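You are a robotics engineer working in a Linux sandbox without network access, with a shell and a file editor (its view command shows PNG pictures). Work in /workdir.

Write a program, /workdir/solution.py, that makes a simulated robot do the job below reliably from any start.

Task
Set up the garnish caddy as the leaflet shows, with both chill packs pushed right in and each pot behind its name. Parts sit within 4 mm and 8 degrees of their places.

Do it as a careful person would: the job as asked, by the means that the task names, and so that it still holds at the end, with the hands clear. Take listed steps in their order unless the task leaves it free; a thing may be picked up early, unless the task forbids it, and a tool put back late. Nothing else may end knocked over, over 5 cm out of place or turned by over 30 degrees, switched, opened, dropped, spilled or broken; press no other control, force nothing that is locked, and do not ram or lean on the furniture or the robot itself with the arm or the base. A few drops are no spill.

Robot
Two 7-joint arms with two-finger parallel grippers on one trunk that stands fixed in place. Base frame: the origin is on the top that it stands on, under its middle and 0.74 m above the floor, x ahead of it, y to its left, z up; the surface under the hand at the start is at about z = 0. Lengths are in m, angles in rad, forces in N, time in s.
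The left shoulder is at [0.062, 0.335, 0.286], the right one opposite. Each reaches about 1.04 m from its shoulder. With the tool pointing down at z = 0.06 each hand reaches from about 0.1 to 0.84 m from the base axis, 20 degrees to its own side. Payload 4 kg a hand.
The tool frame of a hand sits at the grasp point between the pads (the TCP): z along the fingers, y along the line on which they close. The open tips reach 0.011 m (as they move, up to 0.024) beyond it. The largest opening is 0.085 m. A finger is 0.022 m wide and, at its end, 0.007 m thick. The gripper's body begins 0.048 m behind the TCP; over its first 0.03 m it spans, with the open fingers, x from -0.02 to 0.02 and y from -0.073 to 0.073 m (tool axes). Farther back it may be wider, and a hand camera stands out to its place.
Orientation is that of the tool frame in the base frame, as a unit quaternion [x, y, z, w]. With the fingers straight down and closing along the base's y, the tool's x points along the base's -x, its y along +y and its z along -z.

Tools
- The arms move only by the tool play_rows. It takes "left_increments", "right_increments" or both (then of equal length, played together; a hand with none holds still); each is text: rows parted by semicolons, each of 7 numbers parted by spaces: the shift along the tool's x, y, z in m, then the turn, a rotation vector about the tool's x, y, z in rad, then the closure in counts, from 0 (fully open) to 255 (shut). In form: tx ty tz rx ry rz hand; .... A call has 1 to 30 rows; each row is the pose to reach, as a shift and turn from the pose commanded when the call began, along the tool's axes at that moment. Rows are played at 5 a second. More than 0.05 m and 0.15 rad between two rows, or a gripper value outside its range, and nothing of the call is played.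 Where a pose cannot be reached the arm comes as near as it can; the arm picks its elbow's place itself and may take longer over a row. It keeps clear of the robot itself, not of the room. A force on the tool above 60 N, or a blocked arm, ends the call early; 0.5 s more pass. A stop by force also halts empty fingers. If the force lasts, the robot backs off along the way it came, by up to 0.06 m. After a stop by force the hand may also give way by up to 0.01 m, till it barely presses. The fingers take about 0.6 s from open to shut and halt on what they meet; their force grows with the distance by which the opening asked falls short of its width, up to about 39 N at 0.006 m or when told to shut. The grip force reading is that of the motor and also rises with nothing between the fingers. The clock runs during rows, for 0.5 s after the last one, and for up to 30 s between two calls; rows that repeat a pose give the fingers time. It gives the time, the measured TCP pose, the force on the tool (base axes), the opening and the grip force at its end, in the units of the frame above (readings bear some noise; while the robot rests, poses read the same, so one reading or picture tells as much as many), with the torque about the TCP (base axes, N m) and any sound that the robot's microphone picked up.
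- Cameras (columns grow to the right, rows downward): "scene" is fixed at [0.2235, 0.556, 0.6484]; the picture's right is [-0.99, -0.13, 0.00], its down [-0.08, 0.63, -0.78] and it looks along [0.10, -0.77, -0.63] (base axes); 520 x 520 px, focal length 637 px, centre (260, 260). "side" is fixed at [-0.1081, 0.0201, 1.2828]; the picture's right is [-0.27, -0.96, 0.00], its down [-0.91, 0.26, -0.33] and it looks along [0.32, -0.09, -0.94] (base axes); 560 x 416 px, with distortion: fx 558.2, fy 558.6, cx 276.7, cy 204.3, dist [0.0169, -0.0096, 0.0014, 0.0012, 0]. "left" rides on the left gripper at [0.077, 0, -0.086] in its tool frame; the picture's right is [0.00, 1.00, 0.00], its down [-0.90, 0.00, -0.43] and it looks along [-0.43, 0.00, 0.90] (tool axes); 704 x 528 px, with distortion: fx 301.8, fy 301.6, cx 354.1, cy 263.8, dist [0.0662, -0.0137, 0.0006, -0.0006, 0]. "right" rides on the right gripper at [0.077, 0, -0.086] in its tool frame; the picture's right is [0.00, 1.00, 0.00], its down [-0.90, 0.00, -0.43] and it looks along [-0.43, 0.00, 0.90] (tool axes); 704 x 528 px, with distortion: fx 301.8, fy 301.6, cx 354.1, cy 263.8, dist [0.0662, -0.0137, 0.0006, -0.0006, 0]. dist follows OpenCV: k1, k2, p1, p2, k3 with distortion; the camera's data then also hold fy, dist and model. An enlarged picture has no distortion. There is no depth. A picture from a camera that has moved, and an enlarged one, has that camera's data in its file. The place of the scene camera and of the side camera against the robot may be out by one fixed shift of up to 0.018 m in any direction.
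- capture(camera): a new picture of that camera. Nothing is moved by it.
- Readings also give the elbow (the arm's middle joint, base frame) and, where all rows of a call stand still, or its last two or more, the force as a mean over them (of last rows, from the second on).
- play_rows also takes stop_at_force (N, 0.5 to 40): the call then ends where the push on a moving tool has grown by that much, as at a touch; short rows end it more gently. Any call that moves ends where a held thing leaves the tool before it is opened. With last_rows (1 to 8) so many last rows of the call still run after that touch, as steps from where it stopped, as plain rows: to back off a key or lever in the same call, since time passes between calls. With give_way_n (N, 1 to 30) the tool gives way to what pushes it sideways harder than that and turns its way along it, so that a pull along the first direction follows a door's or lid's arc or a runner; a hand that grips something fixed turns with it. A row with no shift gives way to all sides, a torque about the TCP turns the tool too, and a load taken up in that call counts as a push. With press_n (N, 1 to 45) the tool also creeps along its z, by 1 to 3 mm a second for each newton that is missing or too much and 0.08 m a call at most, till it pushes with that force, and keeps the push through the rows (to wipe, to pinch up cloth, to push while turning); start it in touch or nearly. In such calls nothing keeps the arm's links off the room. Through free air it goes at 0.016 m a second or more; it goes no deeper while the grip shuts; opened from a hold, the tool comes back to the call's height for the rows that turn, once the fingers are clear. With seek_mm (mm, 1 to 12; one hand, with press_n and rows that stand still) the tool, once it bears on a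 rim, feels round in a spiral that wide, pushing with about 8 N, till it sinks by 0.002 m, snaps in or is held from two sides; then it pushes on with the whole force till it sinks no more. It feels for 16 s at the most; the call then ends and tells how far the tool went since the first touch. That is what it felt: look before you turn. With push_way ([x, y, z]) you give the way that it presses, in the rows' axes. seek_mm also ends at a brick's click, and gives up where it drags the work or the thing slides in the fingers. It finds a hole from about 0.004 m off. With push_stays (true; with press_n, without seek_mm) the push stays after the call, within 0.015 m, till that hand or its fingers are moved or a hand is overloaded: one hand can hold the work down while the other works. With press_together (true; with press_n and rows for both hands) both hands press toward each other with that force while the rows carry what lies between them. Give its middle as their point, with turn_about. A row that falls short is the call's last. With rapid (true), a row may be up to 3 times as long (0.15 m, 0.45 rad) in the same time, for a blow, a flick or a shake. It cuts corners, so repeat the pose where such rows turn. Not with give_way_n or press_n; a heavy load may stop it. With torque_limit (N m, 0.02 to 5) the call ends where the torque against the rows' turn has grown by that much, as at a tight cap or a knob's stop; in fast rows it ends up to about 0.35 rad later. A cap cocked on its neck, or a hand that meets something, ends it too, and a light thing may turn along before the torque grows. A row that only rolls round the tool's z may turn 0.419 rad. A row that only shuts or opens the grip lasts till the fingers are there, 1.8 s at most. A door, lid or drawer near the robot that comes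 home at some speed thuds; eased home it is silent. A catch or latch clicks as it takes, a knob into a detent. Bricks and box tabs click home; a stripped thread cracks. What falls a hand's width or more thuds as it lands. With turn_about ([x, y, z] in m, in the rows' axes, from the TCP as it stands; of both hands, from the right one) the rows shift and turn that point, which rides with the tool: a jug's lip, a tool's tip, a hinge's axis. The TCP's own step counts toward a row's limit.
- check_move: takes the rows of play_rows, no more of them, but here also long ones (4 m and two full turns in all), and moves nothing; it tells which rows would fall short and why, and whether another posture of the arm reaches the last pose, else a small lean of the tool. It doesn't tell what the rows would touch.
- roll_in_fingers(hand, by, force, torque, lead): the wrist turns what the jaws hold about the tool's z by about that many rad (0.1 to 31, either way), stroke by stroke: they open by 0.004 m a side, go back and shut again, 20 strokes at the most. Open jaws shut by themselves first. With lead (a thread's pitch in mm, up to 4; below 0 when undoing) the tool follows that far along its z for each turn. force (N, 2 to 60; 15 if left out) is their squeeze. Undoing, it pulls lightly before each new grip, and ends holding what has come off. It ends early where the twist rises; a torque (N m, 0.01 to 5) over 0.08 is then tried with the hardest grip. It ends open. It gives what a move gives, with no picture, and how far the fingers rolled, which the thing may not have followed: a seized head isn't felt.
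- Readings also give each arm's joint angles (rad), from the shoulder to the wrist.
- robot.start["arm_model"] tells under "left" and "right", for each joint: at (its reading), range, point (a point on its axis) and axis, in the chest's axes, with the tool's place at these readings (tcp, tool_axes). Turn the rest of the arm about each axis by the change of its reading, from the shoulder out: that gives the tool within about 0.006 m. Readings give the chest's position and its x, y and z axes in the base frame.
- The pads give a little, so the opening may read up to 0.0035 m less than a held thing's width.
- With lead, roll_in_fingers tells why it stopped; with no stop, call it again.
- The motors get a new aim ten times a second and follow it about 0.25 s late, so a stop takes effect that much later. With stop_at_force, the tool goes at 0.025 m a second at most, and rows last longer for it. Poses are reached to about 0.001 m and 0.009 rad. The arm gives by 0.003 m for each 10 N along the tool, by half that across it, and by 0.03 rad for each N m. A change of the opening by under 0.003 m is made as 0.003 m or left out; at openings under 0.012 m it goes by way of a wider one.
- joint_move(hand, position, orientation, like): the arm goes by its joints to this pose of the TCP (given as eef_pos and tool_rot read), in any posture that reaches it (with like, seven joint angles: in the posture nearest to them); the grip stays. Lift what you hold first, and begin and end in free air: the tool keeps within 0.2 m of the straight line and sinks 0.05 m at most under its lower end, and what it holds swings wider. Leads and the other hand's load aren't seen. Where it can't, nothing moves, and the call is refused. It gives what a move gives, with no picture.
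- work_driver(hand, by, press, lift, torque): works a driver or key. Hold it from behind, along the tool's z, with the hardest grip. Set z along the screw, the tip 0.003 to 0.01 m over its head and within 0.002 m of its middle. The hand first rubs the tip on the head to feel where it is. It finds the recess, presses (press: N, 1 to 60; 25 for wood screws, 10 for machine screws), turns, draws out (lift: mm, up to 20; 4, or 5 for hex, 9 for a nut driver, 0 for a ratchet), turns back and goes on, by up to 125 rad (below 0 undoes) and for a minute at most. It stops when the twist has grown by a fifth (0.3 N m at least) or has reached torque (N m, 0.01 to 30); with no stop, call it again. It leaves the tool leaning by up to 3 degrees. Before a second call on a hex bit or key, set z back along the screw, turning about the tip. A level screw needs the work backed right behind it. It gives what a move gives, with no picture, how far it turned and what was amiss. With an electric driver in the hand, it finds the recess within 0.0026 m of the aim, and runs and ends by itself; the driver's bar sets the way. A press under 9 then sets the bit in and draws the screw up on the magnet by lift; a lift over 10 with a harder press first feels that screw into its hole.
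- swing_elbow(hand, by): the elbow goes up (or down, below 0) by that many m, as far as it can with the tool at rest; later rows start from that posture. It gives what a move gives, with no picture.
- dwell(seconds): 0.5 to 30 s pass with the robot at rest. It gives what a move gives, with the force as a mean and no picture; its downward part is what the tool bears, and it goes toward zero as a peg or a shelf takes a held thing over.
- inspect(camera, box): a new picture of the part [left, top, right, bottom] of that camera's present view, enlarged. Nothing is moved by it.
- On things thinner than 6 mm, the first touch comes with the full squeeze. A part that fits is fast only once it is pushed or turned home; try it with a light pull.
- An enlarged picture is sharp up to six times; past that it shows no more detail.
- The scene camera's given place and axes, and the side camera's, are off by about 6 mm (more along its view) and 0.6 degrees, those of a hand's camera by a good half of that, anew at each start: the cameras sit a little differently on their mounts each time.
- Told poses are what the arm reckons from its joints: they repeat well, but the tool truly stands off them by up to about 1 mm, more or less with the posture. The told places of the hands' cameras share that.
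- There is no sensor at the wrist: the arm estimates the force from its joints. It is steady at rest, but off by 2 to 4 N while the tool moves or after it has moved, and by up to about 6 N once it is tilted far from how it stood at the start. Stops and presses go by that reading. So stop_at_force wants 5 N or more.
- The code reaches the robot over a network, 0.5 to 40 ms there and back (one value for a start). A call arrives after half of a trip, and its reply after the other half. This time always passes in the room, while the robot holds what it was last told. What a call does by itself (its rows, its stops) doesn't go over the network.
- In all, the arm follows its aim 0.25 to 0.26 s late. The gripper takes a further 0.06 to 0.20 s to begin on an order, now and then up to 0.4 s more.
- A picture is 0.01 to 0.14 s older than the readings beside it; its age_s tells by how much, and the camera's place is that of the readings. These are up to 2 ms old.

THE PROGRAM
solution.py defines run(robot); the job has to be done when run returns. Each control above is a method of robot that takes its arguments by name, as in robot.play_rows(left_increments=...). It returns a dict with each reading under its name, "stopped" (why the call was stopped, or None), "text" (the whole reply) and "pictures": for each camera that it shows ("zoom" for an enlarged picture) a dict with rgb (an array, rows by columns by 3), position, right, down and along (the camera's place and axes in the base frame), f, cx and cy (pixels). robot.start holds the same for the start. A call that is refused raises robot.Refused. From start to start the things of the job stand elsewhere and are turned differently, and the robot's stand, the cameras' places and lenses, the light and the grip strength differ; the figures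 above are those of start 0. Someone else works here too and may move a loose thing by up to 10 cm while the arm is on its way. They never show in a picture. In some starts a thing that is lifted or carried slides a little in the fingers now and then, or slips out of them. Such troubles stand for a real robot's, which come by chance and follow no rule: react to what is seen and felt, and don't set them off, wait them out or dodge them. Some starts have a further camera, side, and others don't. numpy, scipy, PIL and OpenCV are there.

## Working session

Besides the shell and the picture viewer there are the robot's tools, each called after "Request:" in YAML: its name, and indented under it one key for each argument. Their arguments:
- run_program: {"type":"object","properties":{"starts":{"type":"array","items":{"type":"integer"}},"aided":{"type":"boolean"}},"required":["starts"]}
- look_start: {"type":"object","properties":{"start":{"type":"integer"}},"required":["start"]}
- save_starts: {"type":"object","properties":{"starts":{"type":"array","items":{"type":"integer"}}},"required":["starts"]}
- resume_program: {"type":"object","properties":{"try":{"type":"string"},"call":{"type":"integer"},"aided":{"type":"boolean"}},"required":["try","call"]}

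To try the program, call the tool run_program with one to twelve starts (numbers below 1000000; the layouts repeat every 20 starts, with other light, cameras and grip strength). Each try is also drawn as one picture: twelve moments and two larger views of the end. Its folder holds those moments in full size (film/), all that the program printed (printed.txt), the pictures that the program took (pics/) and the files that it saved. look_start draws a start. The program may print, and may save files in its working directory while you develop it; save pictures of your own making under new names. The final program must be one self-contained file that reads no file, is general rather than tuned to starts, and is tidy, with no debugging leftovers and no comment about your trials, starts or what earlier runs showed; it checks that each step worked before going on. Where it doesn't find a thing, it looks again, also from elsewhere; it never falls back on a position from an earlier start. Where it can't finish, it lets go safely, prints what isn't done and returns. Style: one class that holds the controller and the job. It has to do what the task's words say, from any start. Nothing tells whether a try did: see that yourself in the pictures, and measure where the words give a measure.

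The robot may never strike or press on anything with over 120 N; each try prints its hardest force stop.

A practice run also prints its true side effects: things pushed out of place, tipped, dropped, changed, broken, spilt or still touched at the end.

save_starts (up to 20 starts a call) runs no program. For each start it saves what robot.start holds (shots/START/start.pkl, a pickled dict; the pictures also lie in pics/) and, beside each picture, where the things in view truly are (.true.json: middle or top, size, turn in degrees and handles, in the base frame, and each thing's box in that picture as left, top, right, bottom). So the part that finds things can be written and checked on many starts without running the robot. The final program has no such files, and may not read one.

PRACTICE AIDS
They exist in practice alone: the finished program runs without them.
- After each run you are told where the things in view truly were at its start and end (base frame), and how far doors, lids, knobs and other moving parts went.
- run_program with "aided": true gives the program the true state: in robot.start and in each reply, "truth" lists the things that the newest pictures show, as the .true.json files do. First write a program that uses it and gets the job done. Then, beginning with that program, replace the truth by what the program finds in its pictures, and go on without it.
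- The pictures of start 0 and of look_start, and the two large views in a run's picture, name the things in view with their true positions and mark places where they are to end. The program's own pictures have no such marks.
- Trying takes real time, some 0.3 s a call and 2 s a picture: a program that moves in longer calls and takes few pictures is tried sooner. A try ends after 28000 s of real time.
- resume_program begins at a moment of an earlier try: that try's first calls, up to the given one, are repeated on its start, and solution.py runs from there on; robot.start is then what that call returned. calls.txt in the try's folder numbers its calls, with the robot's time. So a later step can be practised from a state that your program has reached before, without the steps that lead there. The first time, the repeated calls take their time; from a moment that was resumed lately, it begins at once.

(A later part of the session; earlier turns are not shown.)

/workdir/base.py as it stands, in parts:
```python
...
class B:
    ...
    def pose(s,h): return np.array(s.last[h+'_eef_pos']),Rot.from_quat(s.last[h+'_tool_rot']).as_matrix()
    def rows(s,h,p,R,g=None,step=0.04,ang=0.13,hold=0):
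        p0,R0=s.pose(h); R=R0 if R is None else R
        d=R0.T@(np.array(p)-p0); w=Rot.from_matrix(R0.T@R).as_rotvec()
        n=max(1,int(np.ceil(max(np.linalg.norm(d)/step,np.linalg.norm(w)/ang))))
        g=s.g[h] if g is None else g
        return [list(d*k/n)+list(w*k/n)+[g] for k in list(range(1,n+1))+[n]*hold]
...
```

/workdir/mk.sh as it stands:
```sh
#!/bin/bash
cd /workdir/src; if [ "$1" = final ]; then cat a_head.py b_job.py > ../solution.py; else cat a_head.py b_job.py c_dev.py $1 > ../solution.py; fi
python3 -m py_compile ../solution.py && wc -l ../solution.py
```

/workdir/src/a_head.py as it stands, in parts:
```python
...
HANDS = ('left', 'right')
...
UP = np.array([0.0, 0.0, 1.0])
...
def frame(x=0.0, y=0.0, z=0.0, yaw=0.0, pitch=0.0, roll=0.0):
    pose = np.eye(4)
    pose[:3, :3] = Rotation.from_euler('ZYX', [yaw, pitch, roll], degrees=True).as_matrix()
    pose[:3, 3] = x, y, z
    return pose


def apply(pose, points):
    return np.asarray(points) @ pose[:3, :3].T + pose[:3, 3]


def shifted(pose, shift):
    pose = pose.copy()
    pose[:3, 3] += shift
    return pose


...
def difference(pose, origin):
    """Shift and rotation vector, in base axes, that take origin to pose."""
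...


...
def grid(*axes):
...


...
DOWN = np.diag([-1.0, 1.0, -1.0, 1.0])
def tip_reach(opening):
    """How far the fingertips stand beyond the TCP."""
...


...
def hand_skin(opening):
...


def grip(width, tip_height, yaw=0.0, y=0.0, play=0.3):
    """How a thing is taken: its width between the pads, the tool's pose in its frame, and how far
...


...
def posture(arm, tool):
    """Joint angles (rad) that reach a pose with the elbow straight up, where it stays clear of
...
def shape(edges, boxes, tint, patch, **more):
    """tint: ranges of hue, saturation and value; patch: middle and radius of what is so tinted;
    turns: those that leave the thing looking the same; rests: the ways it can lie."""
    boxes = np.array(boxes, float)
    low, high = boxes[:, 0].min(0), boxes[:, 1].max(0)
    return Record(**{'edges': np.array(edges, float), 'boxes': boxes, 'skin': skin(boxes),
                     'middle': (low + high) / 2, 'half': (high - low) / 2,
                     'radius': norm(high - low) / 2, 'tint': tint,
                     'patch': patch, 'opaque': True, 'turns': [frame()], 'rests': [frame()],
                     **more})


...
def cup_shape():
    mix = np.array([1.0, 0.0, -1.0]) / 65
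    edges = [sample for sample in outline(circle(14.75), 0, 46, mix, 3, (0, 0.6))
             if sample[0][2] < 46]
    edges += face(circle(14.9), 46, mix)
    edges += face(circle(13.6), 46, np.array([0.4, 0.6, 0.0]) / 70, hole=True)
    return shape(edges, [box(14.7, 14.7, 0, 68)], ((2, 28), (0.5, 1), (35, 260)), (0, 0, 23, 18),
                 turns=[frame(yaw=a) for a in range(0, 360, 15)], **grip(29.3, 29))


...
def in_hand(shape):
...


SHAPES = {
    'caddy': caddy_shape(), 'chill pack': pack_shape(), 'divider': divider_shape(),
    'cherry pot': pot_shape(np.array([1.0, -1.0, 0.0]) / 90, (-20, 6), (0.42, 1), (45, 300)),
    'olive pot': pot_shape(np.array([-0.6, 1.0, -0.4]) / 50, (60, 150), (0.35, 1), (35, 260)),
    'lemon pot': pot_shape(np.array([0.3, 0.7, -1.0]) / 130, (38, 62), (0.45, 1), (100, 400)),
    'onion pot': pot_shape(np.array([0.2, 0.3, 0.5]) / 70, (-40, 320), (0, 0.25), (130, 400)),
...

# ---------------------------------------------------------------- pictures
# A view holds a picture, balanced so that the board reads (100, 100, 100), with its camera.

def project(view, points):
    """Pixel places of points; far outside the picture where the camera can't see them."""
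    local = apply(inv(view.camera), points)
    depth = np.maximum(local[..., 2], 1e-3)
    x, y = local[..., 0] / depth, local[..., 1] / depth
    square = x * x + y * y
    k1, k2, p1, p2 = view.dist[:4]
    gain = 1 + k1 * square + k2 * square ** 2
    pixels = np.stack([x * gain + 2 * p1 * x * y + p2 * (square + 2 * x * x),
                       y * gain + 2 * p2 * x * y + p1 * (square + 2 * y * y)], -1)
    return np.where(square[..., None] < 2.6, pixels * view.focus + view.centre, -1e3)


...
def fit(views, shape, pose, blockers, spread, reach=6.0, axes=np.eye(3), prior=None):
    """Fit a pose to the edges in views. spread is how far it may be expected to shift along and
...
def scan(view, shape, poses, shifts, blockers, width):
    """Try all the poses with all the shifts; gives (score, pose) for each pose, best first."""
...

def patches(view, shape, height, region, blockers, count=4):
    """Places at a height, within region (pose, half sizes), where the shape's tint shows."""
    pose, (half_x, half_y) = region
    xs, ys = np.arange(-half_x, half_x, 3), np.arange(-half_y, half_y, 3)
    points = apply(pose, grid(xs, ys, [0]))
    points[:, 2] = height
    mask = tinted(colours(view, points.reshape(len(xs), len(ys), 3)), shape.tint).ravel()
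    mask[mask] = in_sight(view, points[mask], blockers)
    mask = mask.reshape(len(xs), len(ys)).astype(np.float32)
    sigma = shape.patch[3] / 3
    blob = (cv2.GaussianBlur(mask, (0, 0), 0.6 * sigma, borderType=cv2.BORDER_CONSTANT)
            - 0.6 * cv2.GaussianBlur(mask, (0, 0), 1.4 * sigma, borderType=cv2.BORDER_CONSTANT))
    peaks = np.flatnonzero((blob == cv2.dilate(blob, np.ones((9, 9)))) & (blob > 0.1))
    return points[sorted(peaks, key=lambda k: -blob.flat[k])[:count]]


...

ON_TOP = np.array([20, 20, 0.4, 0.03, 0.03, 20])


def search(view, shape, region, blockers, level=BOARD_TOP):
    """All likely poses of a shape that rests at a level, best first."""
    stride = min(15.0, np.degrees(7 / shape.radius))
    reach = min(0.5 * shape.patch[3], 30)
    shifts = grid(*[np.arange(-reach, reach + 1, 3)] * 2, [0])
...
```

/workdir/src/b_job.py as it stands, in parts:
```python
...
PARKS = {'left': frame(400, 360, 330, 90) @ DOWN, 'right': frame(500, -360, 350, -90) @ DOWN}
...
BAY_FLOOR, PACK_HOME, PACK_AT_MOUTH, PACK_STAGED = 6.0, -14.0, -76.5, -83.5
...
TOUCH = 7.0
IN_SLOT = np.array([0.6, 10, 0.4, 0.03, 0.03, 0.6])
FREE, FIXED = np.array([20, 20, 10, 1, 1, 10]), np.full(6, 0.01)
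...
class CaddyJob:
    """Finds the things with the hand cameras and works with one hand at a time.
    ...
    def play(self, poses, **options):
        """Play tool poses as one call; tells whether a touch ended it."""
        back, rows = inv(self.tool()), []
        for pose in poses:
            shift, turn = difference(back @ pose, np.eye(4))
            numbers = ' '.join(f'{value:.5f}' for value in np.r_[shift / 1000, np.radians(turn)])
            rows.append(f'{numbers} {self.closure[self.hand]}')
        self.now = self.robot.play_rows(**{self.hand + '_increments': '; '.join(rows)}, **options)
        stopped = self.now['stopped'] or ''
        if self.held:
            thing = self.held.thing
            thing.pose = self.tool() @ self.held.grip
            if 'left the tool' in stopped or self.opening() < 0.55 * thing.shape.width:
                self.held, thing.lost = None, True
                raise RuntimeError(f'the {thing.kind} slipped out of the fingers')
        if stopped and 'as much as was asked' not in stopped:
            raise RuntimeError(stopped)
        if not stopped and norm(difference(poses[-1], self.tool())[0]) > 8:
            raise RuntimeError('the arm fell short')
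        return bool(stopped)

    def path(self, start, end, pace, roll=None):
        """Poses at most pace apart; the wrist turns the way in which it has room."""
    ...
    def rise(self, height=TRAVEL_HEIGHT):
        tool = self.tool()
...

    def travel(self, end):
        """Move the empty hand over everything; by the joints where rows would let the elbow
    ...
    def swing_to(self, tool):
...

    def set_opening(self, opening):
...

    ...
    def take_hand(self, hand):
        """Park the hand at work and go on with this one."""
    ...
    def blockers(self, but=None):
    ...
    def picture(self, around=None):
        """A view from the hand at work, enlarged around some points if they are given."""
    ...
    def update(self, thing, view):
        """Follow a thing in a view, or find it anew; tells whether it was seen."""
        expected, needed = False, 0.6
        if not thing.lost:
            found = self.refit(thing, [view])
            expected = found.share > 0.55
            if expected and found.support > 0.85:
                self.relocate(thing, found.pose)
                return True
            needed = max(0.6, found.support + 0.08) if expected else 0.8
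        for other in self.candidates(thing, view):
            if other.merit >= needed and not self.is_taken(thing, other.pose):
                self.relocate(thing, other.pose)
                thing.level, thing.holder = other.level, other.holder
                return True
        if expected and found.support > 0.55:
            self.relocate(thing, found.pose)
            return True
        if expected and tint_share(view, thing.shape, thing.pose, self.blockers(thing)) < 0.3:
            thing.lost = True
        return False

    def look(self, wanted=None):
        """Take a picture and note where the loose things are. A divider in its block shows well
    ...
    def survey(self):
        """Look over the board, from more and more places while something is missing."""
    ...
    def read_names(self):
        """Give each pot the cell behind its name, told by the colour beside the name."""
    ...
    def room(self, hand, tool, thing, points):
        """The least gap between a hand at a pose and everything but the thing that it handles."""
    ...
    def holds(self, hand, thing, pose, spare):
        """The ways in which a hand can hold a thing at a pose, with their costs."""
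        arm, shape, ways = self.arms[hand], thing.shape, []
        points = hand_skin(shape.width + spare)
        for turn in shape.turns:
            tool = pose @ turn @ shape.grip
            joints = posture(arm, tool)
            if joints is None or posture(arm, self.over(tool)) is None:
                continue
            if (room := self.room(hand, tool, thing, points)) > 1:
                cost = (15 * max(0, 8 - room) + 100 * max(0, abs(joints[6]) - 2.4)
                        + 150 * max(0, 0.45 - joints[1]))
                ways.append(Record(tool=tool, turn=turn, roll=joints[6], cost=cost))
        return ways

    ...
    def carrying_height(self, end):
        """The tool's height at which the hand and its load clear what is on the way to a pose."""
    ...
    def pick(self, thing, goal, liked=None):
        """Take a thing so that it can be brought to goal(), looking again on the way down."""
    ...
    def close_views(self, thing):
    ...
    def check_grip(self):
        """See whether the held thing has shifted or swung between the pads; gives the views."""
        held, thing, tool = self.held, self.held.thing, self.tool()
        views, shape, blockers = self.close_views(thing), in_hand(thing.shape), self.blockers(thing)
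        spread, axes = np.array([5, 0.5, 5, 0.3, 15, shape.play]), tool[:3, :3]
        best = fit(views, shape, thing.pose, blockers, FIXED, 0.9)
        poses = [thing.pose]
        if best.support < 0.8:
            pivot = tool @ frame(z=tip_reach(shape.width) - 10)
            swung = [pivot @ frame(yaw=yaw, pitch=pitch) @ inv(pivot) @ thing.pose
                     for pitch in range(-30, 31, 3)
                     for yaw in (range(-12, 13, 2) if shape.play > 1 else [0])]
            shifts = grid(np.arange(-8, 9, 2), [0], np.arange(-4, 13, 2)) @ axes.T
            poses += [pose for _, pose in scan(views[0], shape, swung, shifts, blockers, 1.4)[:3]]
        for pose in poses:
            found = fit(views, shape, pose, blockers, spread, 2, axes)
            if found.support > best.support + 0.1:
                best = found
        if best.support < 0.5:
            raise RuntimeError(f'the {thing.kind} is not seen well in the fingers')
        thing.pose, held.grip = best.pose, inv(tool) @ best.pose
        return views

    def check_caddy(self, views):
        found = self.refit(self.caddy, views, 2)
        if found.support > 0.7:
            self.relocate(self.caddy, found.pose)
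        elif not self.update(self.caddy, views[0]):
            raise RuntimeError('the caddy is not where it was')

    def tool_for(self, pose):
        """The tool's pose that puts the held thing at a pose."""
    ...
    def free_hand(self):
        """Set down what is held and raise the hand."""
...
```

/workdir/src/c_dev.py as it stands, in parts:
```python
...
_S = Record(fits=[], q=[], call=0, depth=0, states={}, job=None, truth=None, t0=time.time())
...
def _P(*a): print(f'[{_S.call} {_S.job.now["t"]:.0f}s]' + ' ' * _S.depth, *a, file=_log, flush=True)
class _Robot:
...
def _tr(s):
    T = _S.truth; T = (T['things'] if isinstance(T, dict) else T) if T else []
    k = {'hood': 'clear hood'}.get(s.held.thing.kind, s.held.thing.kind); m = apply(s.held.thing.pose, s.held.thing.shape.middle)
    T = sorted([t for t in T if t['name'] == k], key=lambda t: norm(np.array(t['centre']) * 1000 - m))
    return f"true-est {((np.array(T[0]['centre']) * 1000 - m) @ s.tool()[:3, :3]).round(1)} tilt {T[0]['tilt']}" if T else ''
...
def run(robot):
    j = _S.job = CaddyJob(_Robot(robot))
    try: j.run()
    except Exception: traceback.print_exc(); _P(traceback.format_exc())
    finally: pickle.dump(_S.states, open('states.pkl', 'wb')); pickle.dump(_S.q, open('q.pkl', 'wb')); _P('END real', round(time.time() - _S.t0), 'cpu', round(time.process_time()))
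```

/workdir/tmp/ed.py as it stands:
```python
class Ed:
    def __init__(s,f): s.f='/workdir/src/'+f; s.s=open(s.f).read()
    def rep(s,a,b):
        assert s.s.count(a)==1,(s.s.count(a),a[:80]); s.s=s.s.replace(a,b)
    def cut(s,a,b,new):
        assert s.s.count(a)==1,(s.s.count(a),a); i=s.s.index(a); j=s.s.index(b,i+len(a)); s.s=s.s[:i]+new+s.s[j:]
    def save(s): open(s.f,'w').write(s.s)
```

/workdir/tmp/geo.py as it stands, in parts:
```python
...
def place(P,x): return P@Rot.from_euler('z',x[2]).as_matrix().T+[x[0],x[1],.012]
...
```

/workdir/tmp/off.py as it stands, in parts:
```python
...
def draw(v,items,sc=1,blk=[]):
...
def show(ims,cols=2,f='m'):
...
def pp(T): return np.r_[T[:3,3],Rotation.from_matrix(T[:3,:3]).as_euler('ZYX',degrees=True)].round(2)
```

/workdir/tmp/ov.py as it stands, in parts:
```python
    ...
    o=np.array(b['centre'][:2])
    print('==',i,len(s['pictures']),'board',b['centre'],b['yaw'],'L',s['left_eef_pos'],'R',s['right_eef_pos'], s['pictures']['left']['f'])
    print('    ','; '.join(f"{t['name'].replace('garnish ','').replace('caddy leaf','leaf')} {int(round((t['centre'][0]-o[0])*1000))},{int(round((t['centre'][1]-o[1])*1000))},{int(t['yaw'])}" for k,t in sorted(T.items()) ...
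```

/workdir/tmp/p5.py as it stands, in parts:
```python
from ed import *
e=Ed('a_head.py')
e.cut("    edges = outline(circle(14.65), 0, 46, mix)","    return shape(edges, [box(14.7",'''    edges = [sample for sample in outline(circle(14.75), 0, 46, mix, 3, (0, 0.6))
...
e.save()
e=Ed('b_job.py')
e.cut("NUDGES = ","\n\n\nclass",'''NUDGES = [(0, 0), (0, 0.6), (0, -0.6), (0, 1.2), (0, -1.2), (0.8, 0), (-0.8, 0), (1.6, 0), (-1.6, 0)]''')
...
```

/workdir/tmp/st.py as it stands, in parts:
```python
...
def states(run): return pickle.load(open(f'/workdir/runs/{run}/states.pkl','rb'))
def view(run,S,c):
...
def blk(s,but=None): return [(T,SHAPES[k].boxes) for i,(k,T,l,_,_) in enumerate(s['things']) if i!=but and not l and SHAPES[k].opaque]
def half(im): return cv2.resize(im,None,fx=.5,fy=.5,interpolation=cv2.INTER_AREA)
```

View /workdir/tmp/m.png

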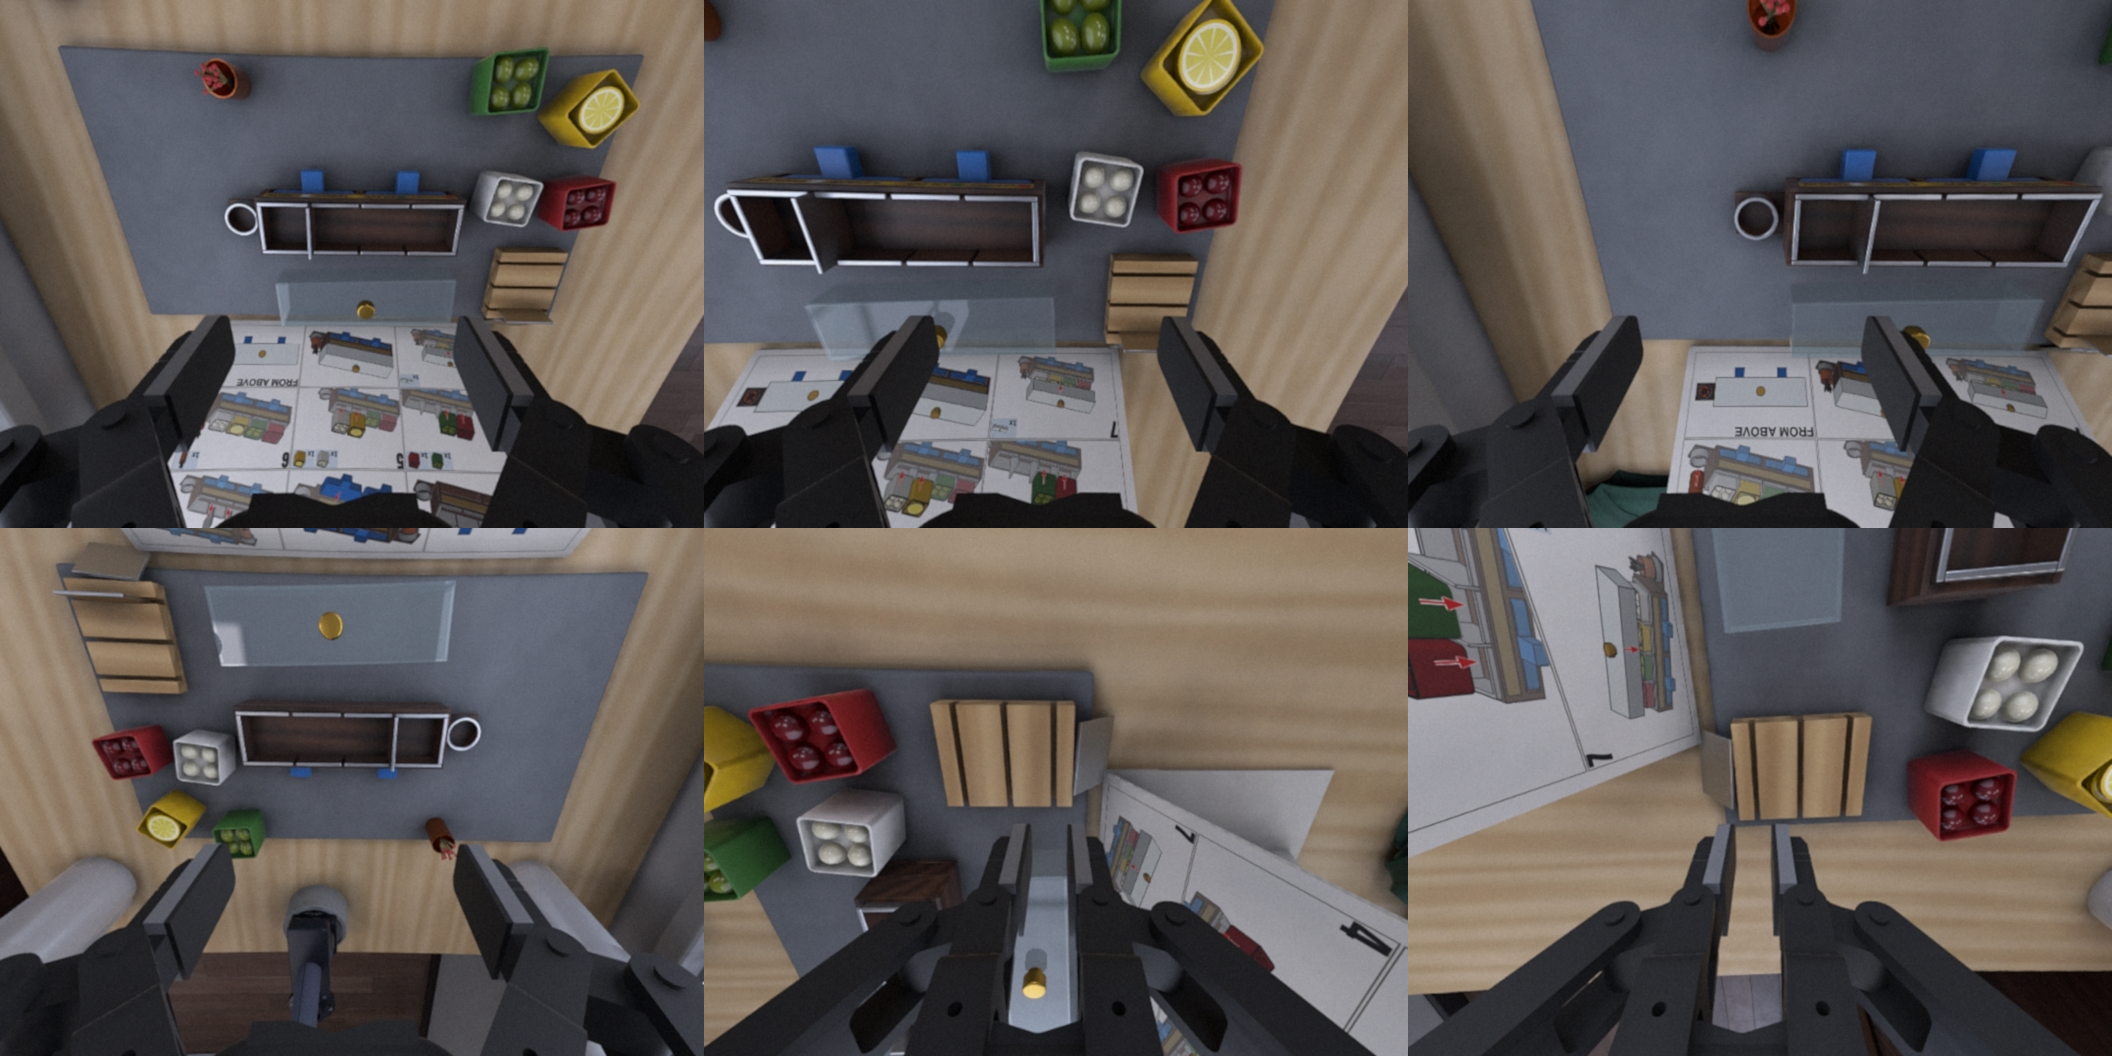

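```bash
cd /workdir/tmp; grep -E "chill pack|touch" ../runs/013_start12/log.txt | grep -E "touch|sits|check" | cut -c1-150 | head -8
cat > p6.py <<'E'
from ed import *
e=Ed('a_head.py')
e.rep("**grip(29.3, 29))","**grip(29.3, 22))")
e.rep("def patches(view",'''def slid_pose(views, shape, pose, blockers):
    """Fit a held thing, which is still at pose unless it has sunk or swung between the pads."""
    tool = views[0].tool
    pivot, axes = tool @ frame(z=tip_reach(shape.width) - 8), tool[:3, :3]
    best, starts = fit(views, shape, pose, blockers, FIXED, 0.9), [pose]
    if best.support < 0.8:
        swung = [pivot @ frame(yaw=yaw, pitch=pitch) @ inv(pivot) @ pose
                 for pitch in range(-30, 31, 3)
                 for yaw in (range(-12, 13, 2) if shape.play > 1 else [0])]
        for across in ([0], np.arange(-8, 9, 2)):
            shifts = grid(across, np.arange(0, 2.4 * shape.half.min() + 16)) @ [axes[:, 0], -UP]
            starts += [start for _, start in scan(views[0], shape, swung, shifts, blockers, 1.2)[:3]]
    merit = best.support + 0.08
    for start in starts:
        found = fit(views, shape, start, blockers, np.array([1, 0.5, 5, 0.3, 8, shape.play]), 2, axes)
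        shift, _ = difference(found.pose @ inv(pose) @ pivot, pivot)
        found.merit = found.support - 0.03 * (norm(shift[:2]) + max(0, shift[2]))
        if found.merit > merit:
            best, merit = found, found.merit
    return best


def patches(view''')
e.rep("ON_TOP = np.array([20, 20, 0.4, 0.03, 0.03, 20])\n\n\n","")
e.rep("def project(view, points):",'''ON_TOP = np.array([20, 20, 0.4, 0.03, 0.03, 20])
IN_SLOT = np.array([0.6, 10, 0.4, 0.03, 0.03, 0.6])
FREE = np.array([20, 20, 10, 1, 1, 10])
FIXED = np.full(6, 0.01)


def project(view, points):''')
e.save()
e=Ed('b_job.py')
e.cut("IN_SLOT = ","NUDGES","")
e.cut("        held, thing, tool = self.held, self.held.thing, self.tool()\n        views, shape","        return views\n",'''        thing = self.held.thing
        views = self.close_views(thing)
        found = slid_pose(views, in_hand(thing.shape), thing.pose, self.blockers(thing))
        if found.support < 0.5:
            raise RuntimeError(f'the {thing.kind} is not seen well in the fingers')
        thing.pose, self.held.grip = found.pose, inv(self.tool()) @ found.pose
''')
e.rep("        elif not self.update(self.caddy, views[0]):","        elif found.share > 0.22 and not self.update(self.caddy, views[0]):")
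e.rep("needed = max(0.6, found.support + 0.08) if expected else 0.8","needed = max(0.65, found.support + 0.18) if expected else 0.8")
e.rep("                        + 150 * max(0, 0.45 - joints[1]))","                        + 150 * max(0, 0.45 - joints[1]) + max(0, arm.side * tool[1, 3] - 200))")
e.rep("    return Record(**{'edges'","    return Record(**{'edges'") if 0 else None
e.save()
E
python3 p6.py; cat > t14.py <<'E'
from st import *
for r,cs in (('013_start1',(77,168)),('013_start8',(228,344)),('013_start5',(38,256)),('013_start7',(155,243)),('013_start12',(301,))):
    S=states(r)
    for c in cs:
        vs=[view(r,S,c-1),view(r,S,c)]; i,g,_=S[c]['held']; k=S[c]['things'][i][0]; T=vs[0].tool; sh=in_hand(SHAPES[k]); t=time.time()
        f=slid_pose(vs,sh,T@g,blk(S[c],i)); m=apply(f.pose,sh.middle)
        tr=min([np.array(x['centre'])*1000 for x in S[c]['truth']['things'] if x['name']==k] if isinstance(S[c]['truth'],dict) else [np.array(x['centre'])*1000 for x in S[c]['truth'] if x['name']==k],key=lambda x:norm(x-m))
        print(r,c,k,pp(inv(T@g)@f.pose),round(f.support,2),'err',((tr-m)@T[:3,:3]).round(1),round(time.time()-t,1))
E
python3 t14.py
```

```text
[39 83s]   check_grip chill pack  [0.94, 0.94] true-est [-0.3  0.6 -0.2] tilt 0
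[58 109s]  check_grip chill pack  [0.9, 0.9] true-est [ 1.   1.  -0.6] tilt 0
[68 125s]  sits_in chill pack True [-0.68  0.11 -0.3   0.04  0.01  0.19] sup 1.00/0.20
[83 145s]   check_grip chill pack  [0.94, 0.94] true-est [ 0.7  0.5 -0.1] tilt 0
[102 168s]  check_grip chill pack  [0.9, 0.91] true-est [ 0.3  1.1 -0.4] tilt 0
[108 180s]  feel touch, short [2.1, 0.3, -1.2]
[112 184s]  sits_in chill pack True [ 0.39 -1.56 -0.21 -0.27 -0.01  0.19] sup 1.00/0.21
013_start1 77 chill pack [ 0.19 -0.1  -1.45 -0.21  0.02 -1.87] 0.92 err [ 0.5 -0.7  0.1] 0.5
013_start1 168 divider [ -0.06  -7.49 -17.67   0.05   0.   -13.58] 0.98 err [ -1.7  -0.3 -13.3] 0.1
013_start8 228 cherry pot [ 0.75  0.11 -6.48 -0.15 -1.17  0.05] 0.99 err [ 0.5  0.3 -0.2] 0.4
013_start8 344 pick cup [ -7.81 -14.94 -14.64  -2.68  13.27 -23.93] 0.7 err [-0.5  0.9 15.2] 0.3
013_start5 38 pick cup [ -0.1    0.43 -17.96  -0.    -0.31   0.11] 0.6 err [ 1.  0. -1.] 0.3
013_start5 256 cherry pot [-0.12  0.01 -4.72 -0.05  0.15 -0.01] 1.0 err [ 0.6 -0.3 -0.2] 0.4
013_start7 155 chill pack [-0.06 -0.36 -2.58  0.07 -0.01 -3.68] 0.92 err [ 0.  -0.1 -0.3] 0.4
013_start7 243 chill pack [ 0.03 -0.08 -6.91 -0.05  0.09  0.08] 0.89 err [ 0.6 -0.1 -0.7] 0.4
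013_start12 301 onion pot [-0.13  0.37 -6.18 -0.08  0.13  0.78] 0.93 err [ 0.8 -0.2 -0.2] 0.4
```

```bash
cd /workdir/tmp; cat > t15.py <<'E'
from st import *
r='013_start1'; S=states(r); c=168
vs=[view(r,S,c-1),view(r,S,c)]; i,g,_=S[c]['held']; T=vs[0].tool; sh=in_hand(SHAPES['divider']); b=blk(S[c],i)
f=slid_pose(vs,sh,T@g,b); ims=[draw(vs[1],[(sh,f.pose)],2)[:,600:820]]
for dz in (3,4,5,6):
    f=fit(vs,sh,shifted(T@g,-UP*dz),b,np.array([1,.5,5,.3,8,.3]),2,T[:3,:3]); print(dz,pp(inv(T@g)@f.pose),f.support); ims.append(draw(vs[1],[(sh,f.pose)],2)[:,600:820])
print([(round(s,2),pp(inv(T@g)@p)[[1,2,5]]) for s,p in scan(vs[0],sh,[T@g],grid([0],[0],-np.arange(0,19)),b,1.2)])
show(ims[:3],3)
E
python3 t15.py
```

```text
3 [-0.02  0.17 -5.15 -0.   -0.   -0.02] 0.9347826086956522
4 [-0.02  0.18 -5.15 -0.   -0.   -0.02] 0.9347826086956522
5 [-0.02  0.18 -5.17 -0.   -0.   -0.01] 0.9347826086956522
6 [-0.02  0.19 -5.17 -0.   -0.   -0.01] 0.9347826086956522
[(np.float64(0.49), array([ 0.01, -6.  , -0.  ]))]
```

View /workdir/tmp/m.png

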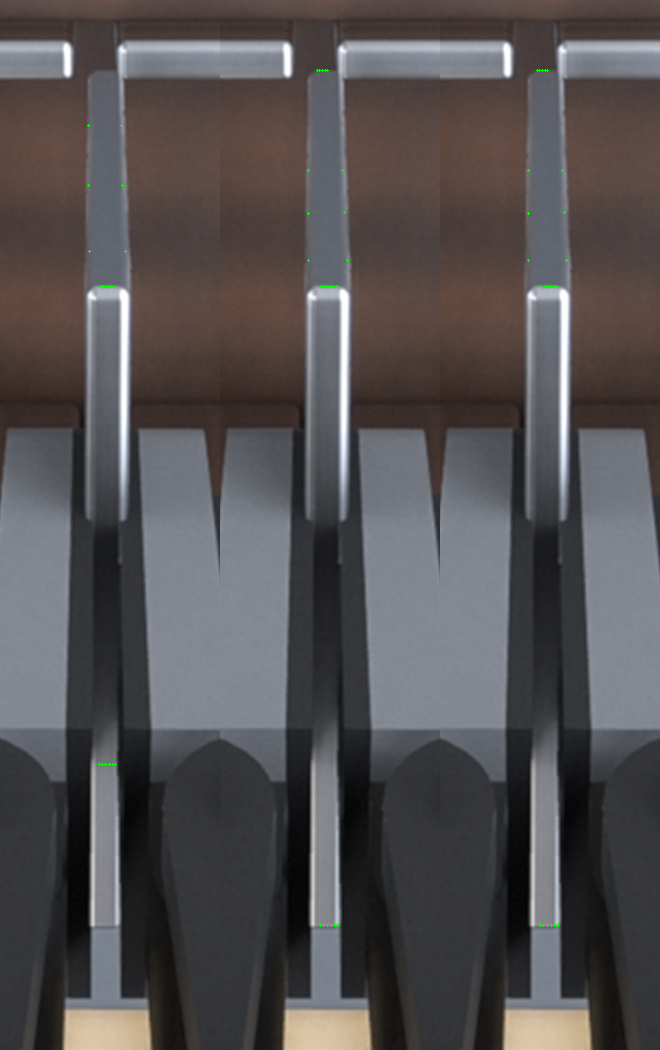

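```bash
cd /workdir/tmp; cat > p7.py <<'E'
from ed import *
e=Ed('a_head.py')
e.cut("        for across in ([0], np.arange(-8, 9, 2)):","    return best\n",'''        for poses, across in ([pose], [0]), (swung, [0]), (swung, np.arange(-8, 9, 2)):
            shifts = grid(across, np.arange(2.4 * shape.half.min() + 16)) @ [axes[:, 0], -UP]
            starts += [start for _, start in scan(views[0], shape, poses, shifts, blockers, 1.2)[:2]]
    merit, spread = best.support + 0.08, np.array([1, 0.5, 5, 0.3, 8, shape.play])
    for start in starts:
        found = fit(views, shape, start, blockers, spread, 2, axes)
        shift, turn = difference(found.pose @ inv(pose) @ pivot, pivot)
        doubt = 0.02 * (norm(shift[:2]) + max(0, shift[2])) + 0.003 * norm(shift) + 0.01 * norm(turn)
        if found.support - doubt > merit:
            best, merit = found, found.support - doubt
''')
e.save()
E
python3 p7.py; python3 t14.py
cat > ../src/d_drop.py <<'E'


# ======================= DEV ONLY: drop things on purpose and take pictures of where they land
import os, random
def _views(j, P, tag):
    out = []
    j.set_opening(85.3)
    for bearing, r, z in [(0, 0, 200), (0, 120, 165), (90, 120, 165), (180, 120, 165), (270, 120, 165)]:
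        eye = apply(frame(*P[:2], z, bearing), [r, 0, 0])
        for yaw in (0, 45, -45, 90, -90, 180) if r == 0 else (0, 45, -45, 80, -80):
            tool = frame(*eye, bearing + yaw + 180) @ frame(77) @ DOWN
            q = posture(j.arms[j.hand], tool)
            if q is not None and q[1] > 0.0 and j.room(j.hand, tool, None, hand_skin(85)) > 10:
                try: j.travel(tool)
                except RuntimeError as e: _P('view failed', e); break
                j.picture(); out.append(_S.call); break
    _S.states[out[0]]['drop'] = dict(tag, calls=out, P=P)
    T = [t for c in out for t in (_S.states[c]['truth']['things'] if isinstance(_S.states[c]['truth'], dict) else _S.states[c]['truth']) if t['name'] == {'hood': 'clear hood'}.get(tag['kind'], tag['kind'])]
    T = sorted(T, key=lambda t: norm(np.array(t['centre'][:2]) * 1000 - P[:2]))
    _P('DROP', tag, P.round(), [(t['centre'], t['yaw'], t['tilt']) for t in T[:1]], len(out))
def _drop(j, thing, goal, rng, liked=None):
    j.pick(thing, lambda: goal, liked)
    end = j.tool_for(goal); h = max(j.carrying_height(end), end[2, 3] + 10); t = j.tool()
    top = shifted(t, UP * (h - t[2, 3])); rows = j.path(t, top, 12); n = len(rows)
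    rows += j.path(top, shifted(end, UP * (h - end[2, 3])), 25)
    k = rng.randrange(min(3, len(rows) - 1), min(len(rows), n + 4)) if rng.random() < .55 else rng.randrange(n - 1, len(rows))
    if k > 20: j.play(rows[:k - 8]); rows = rows[k - 8:]; k0, k = k, 8
    else: k0 = k
    j.held = None; back = inv(j.tool()); txt = []; j.set_opening(thing.shape.width + 5)
    for i, p in enumerate((rows + rows[-1:] * 3)[:k + 2]):
        s, r = difference(back @ p, np.eye(4)); txt.append(' '.join(f'{v:.5f}' for v in np.r_[s / 1000, np.radians(r)]) + f' {j.closure[j.hand] if i >= k else 255}')
    P = apply(j.tool(), [0, 0, 0]); g = inv(j.tool()) @ thing.pose
    j.now = j.robot.play_rows(**{j.hand + '_increments': '; '.join(txt)})
    thing.pose = j.tool() @ g; thing.lost = True
    j.play([j.tool()] * 3); j.rise()
    _views(j, apply(thing.pose, thing.shape.middle), dict(kind=thing.kind, row=k0, lift=n, index=[t is thing for t in j.things].index(True)))
    thing.dropped = True
def run(robot):
    j = _S.job = CaddyJob(_Robot(robot)); s = int(''.join(c for c in os.getcwd().split('start')[-1] if c.isdigit()) or 0) if 'start' in os.getcwd() else int(robot.start['left_eef_pos'][0] * 1e4 + robot.start['pictures']['left']['f'] * 100)
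    rng = random.Random(s); mode = s % 3; _P('seed', s, 'mode', mode)
    try:
        for j.hand in HANDS[::-1]: j.swing_to(PARKS[j.hand])
        j.take_hand(j.hand); j.survey(); j.read_names()
        def attempt(f, *a):
            try: f(*a)
            except (RuntimeError, j.robot.Refused) as e: _P('!! skip', e); j.free_hand(); j.look()
        def drop(seat):
            T = [t for t in j.things if t.kind == seat.kind and not t.seat and not t.lost and not hasattr(t, 'dropped')]
            if not T: return
            goal = j.caddy.pose @ (frame(seat.place[0, 3], PACK_STAGED, 0) if seat.kind == 'chill pack' else seat.place)
            t = min(T, key=lambda t: norm(t.pose[:2, 3] - goal[:2, 3])); t.dropped = True
            _drop(j, t, goal, rng)
        plan = {0: 'DD--D---- D'.replace(' ', '') + '-', 1: '--PPPDDDDDD', 2: '--DDD---DDD'}[mode]
        plan = {0: 'DDDDD----D-', 1: '--PPPDDDDDD', 2: '--DDDPDPDDD'}[mode]
        for seat, what in zip(j.seats, plan):
            if what == 'D': attempt(drop, seat)
            if what == 'P': attempt(j.fill, seat)
    except Exception: traceback.print_exc(); _P(traceback.format_exc())
    finally: pickle.dump(_S.states, open('states.pkl', 'wb')); _P('END real', round(time.time() - _S.t0))
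E
cd ..; ./mk.sh d_drop.py
```

```text
013_start1 77 chill pack [ 0.19 -0.09 -1.44 -0.21  0.01 -1.87] 0.92 err [ 0.5 -0.7  0.1] 0.3
013_start1 168 divider [-0.03  0.16 -5.12 -0.   -0.   -0.02] 0.93 err [ 0.9 -0.3 -0.2] 0.1
013_start8 228 cherry pot [ 0.72  0.12 -6.43 -0.15 -1.22  0.06] 0.99 err [ 0.5  0.3 -0.1] 0.4
013_start8 344 pick cup [  1.    -0.38 -32.31  -0.01  -0.4    0.76] 0.58 err [-1.4  0.5  1.3] 0.3
013_start5 38 pick cup [ -0.1    0.43 -17.96  -0.    -0.31   0.11] 0.6 err [ 1.  0. -1.] 0.3
013_start5 256 cherry pot [-0.13  0.01 -4.74 -0.05  0.13 -0.  ] 1.0 err [ 0.6 -0.3 -0.2] 0.4
013_start7 155 chill pack [-0.06 -0.36 -2.58  0.07 -0.01 -3.67] 0.92 err [ 0.  -0.1 -0.3] 0.3
013_start7 243 chill pack [ 0.03 -0.08 -6.91 -0.05  0.09  0.08] 0.89 err [ 0.6 -0.1 -0.7] 0.3
013_start12 301 onion pot [-0.13  0.37 -6.18 -0.08  0.13  0.78] 0.93 err [ 0.8 -0.2 -0.2] 0.4
1470 ../solution.py
```

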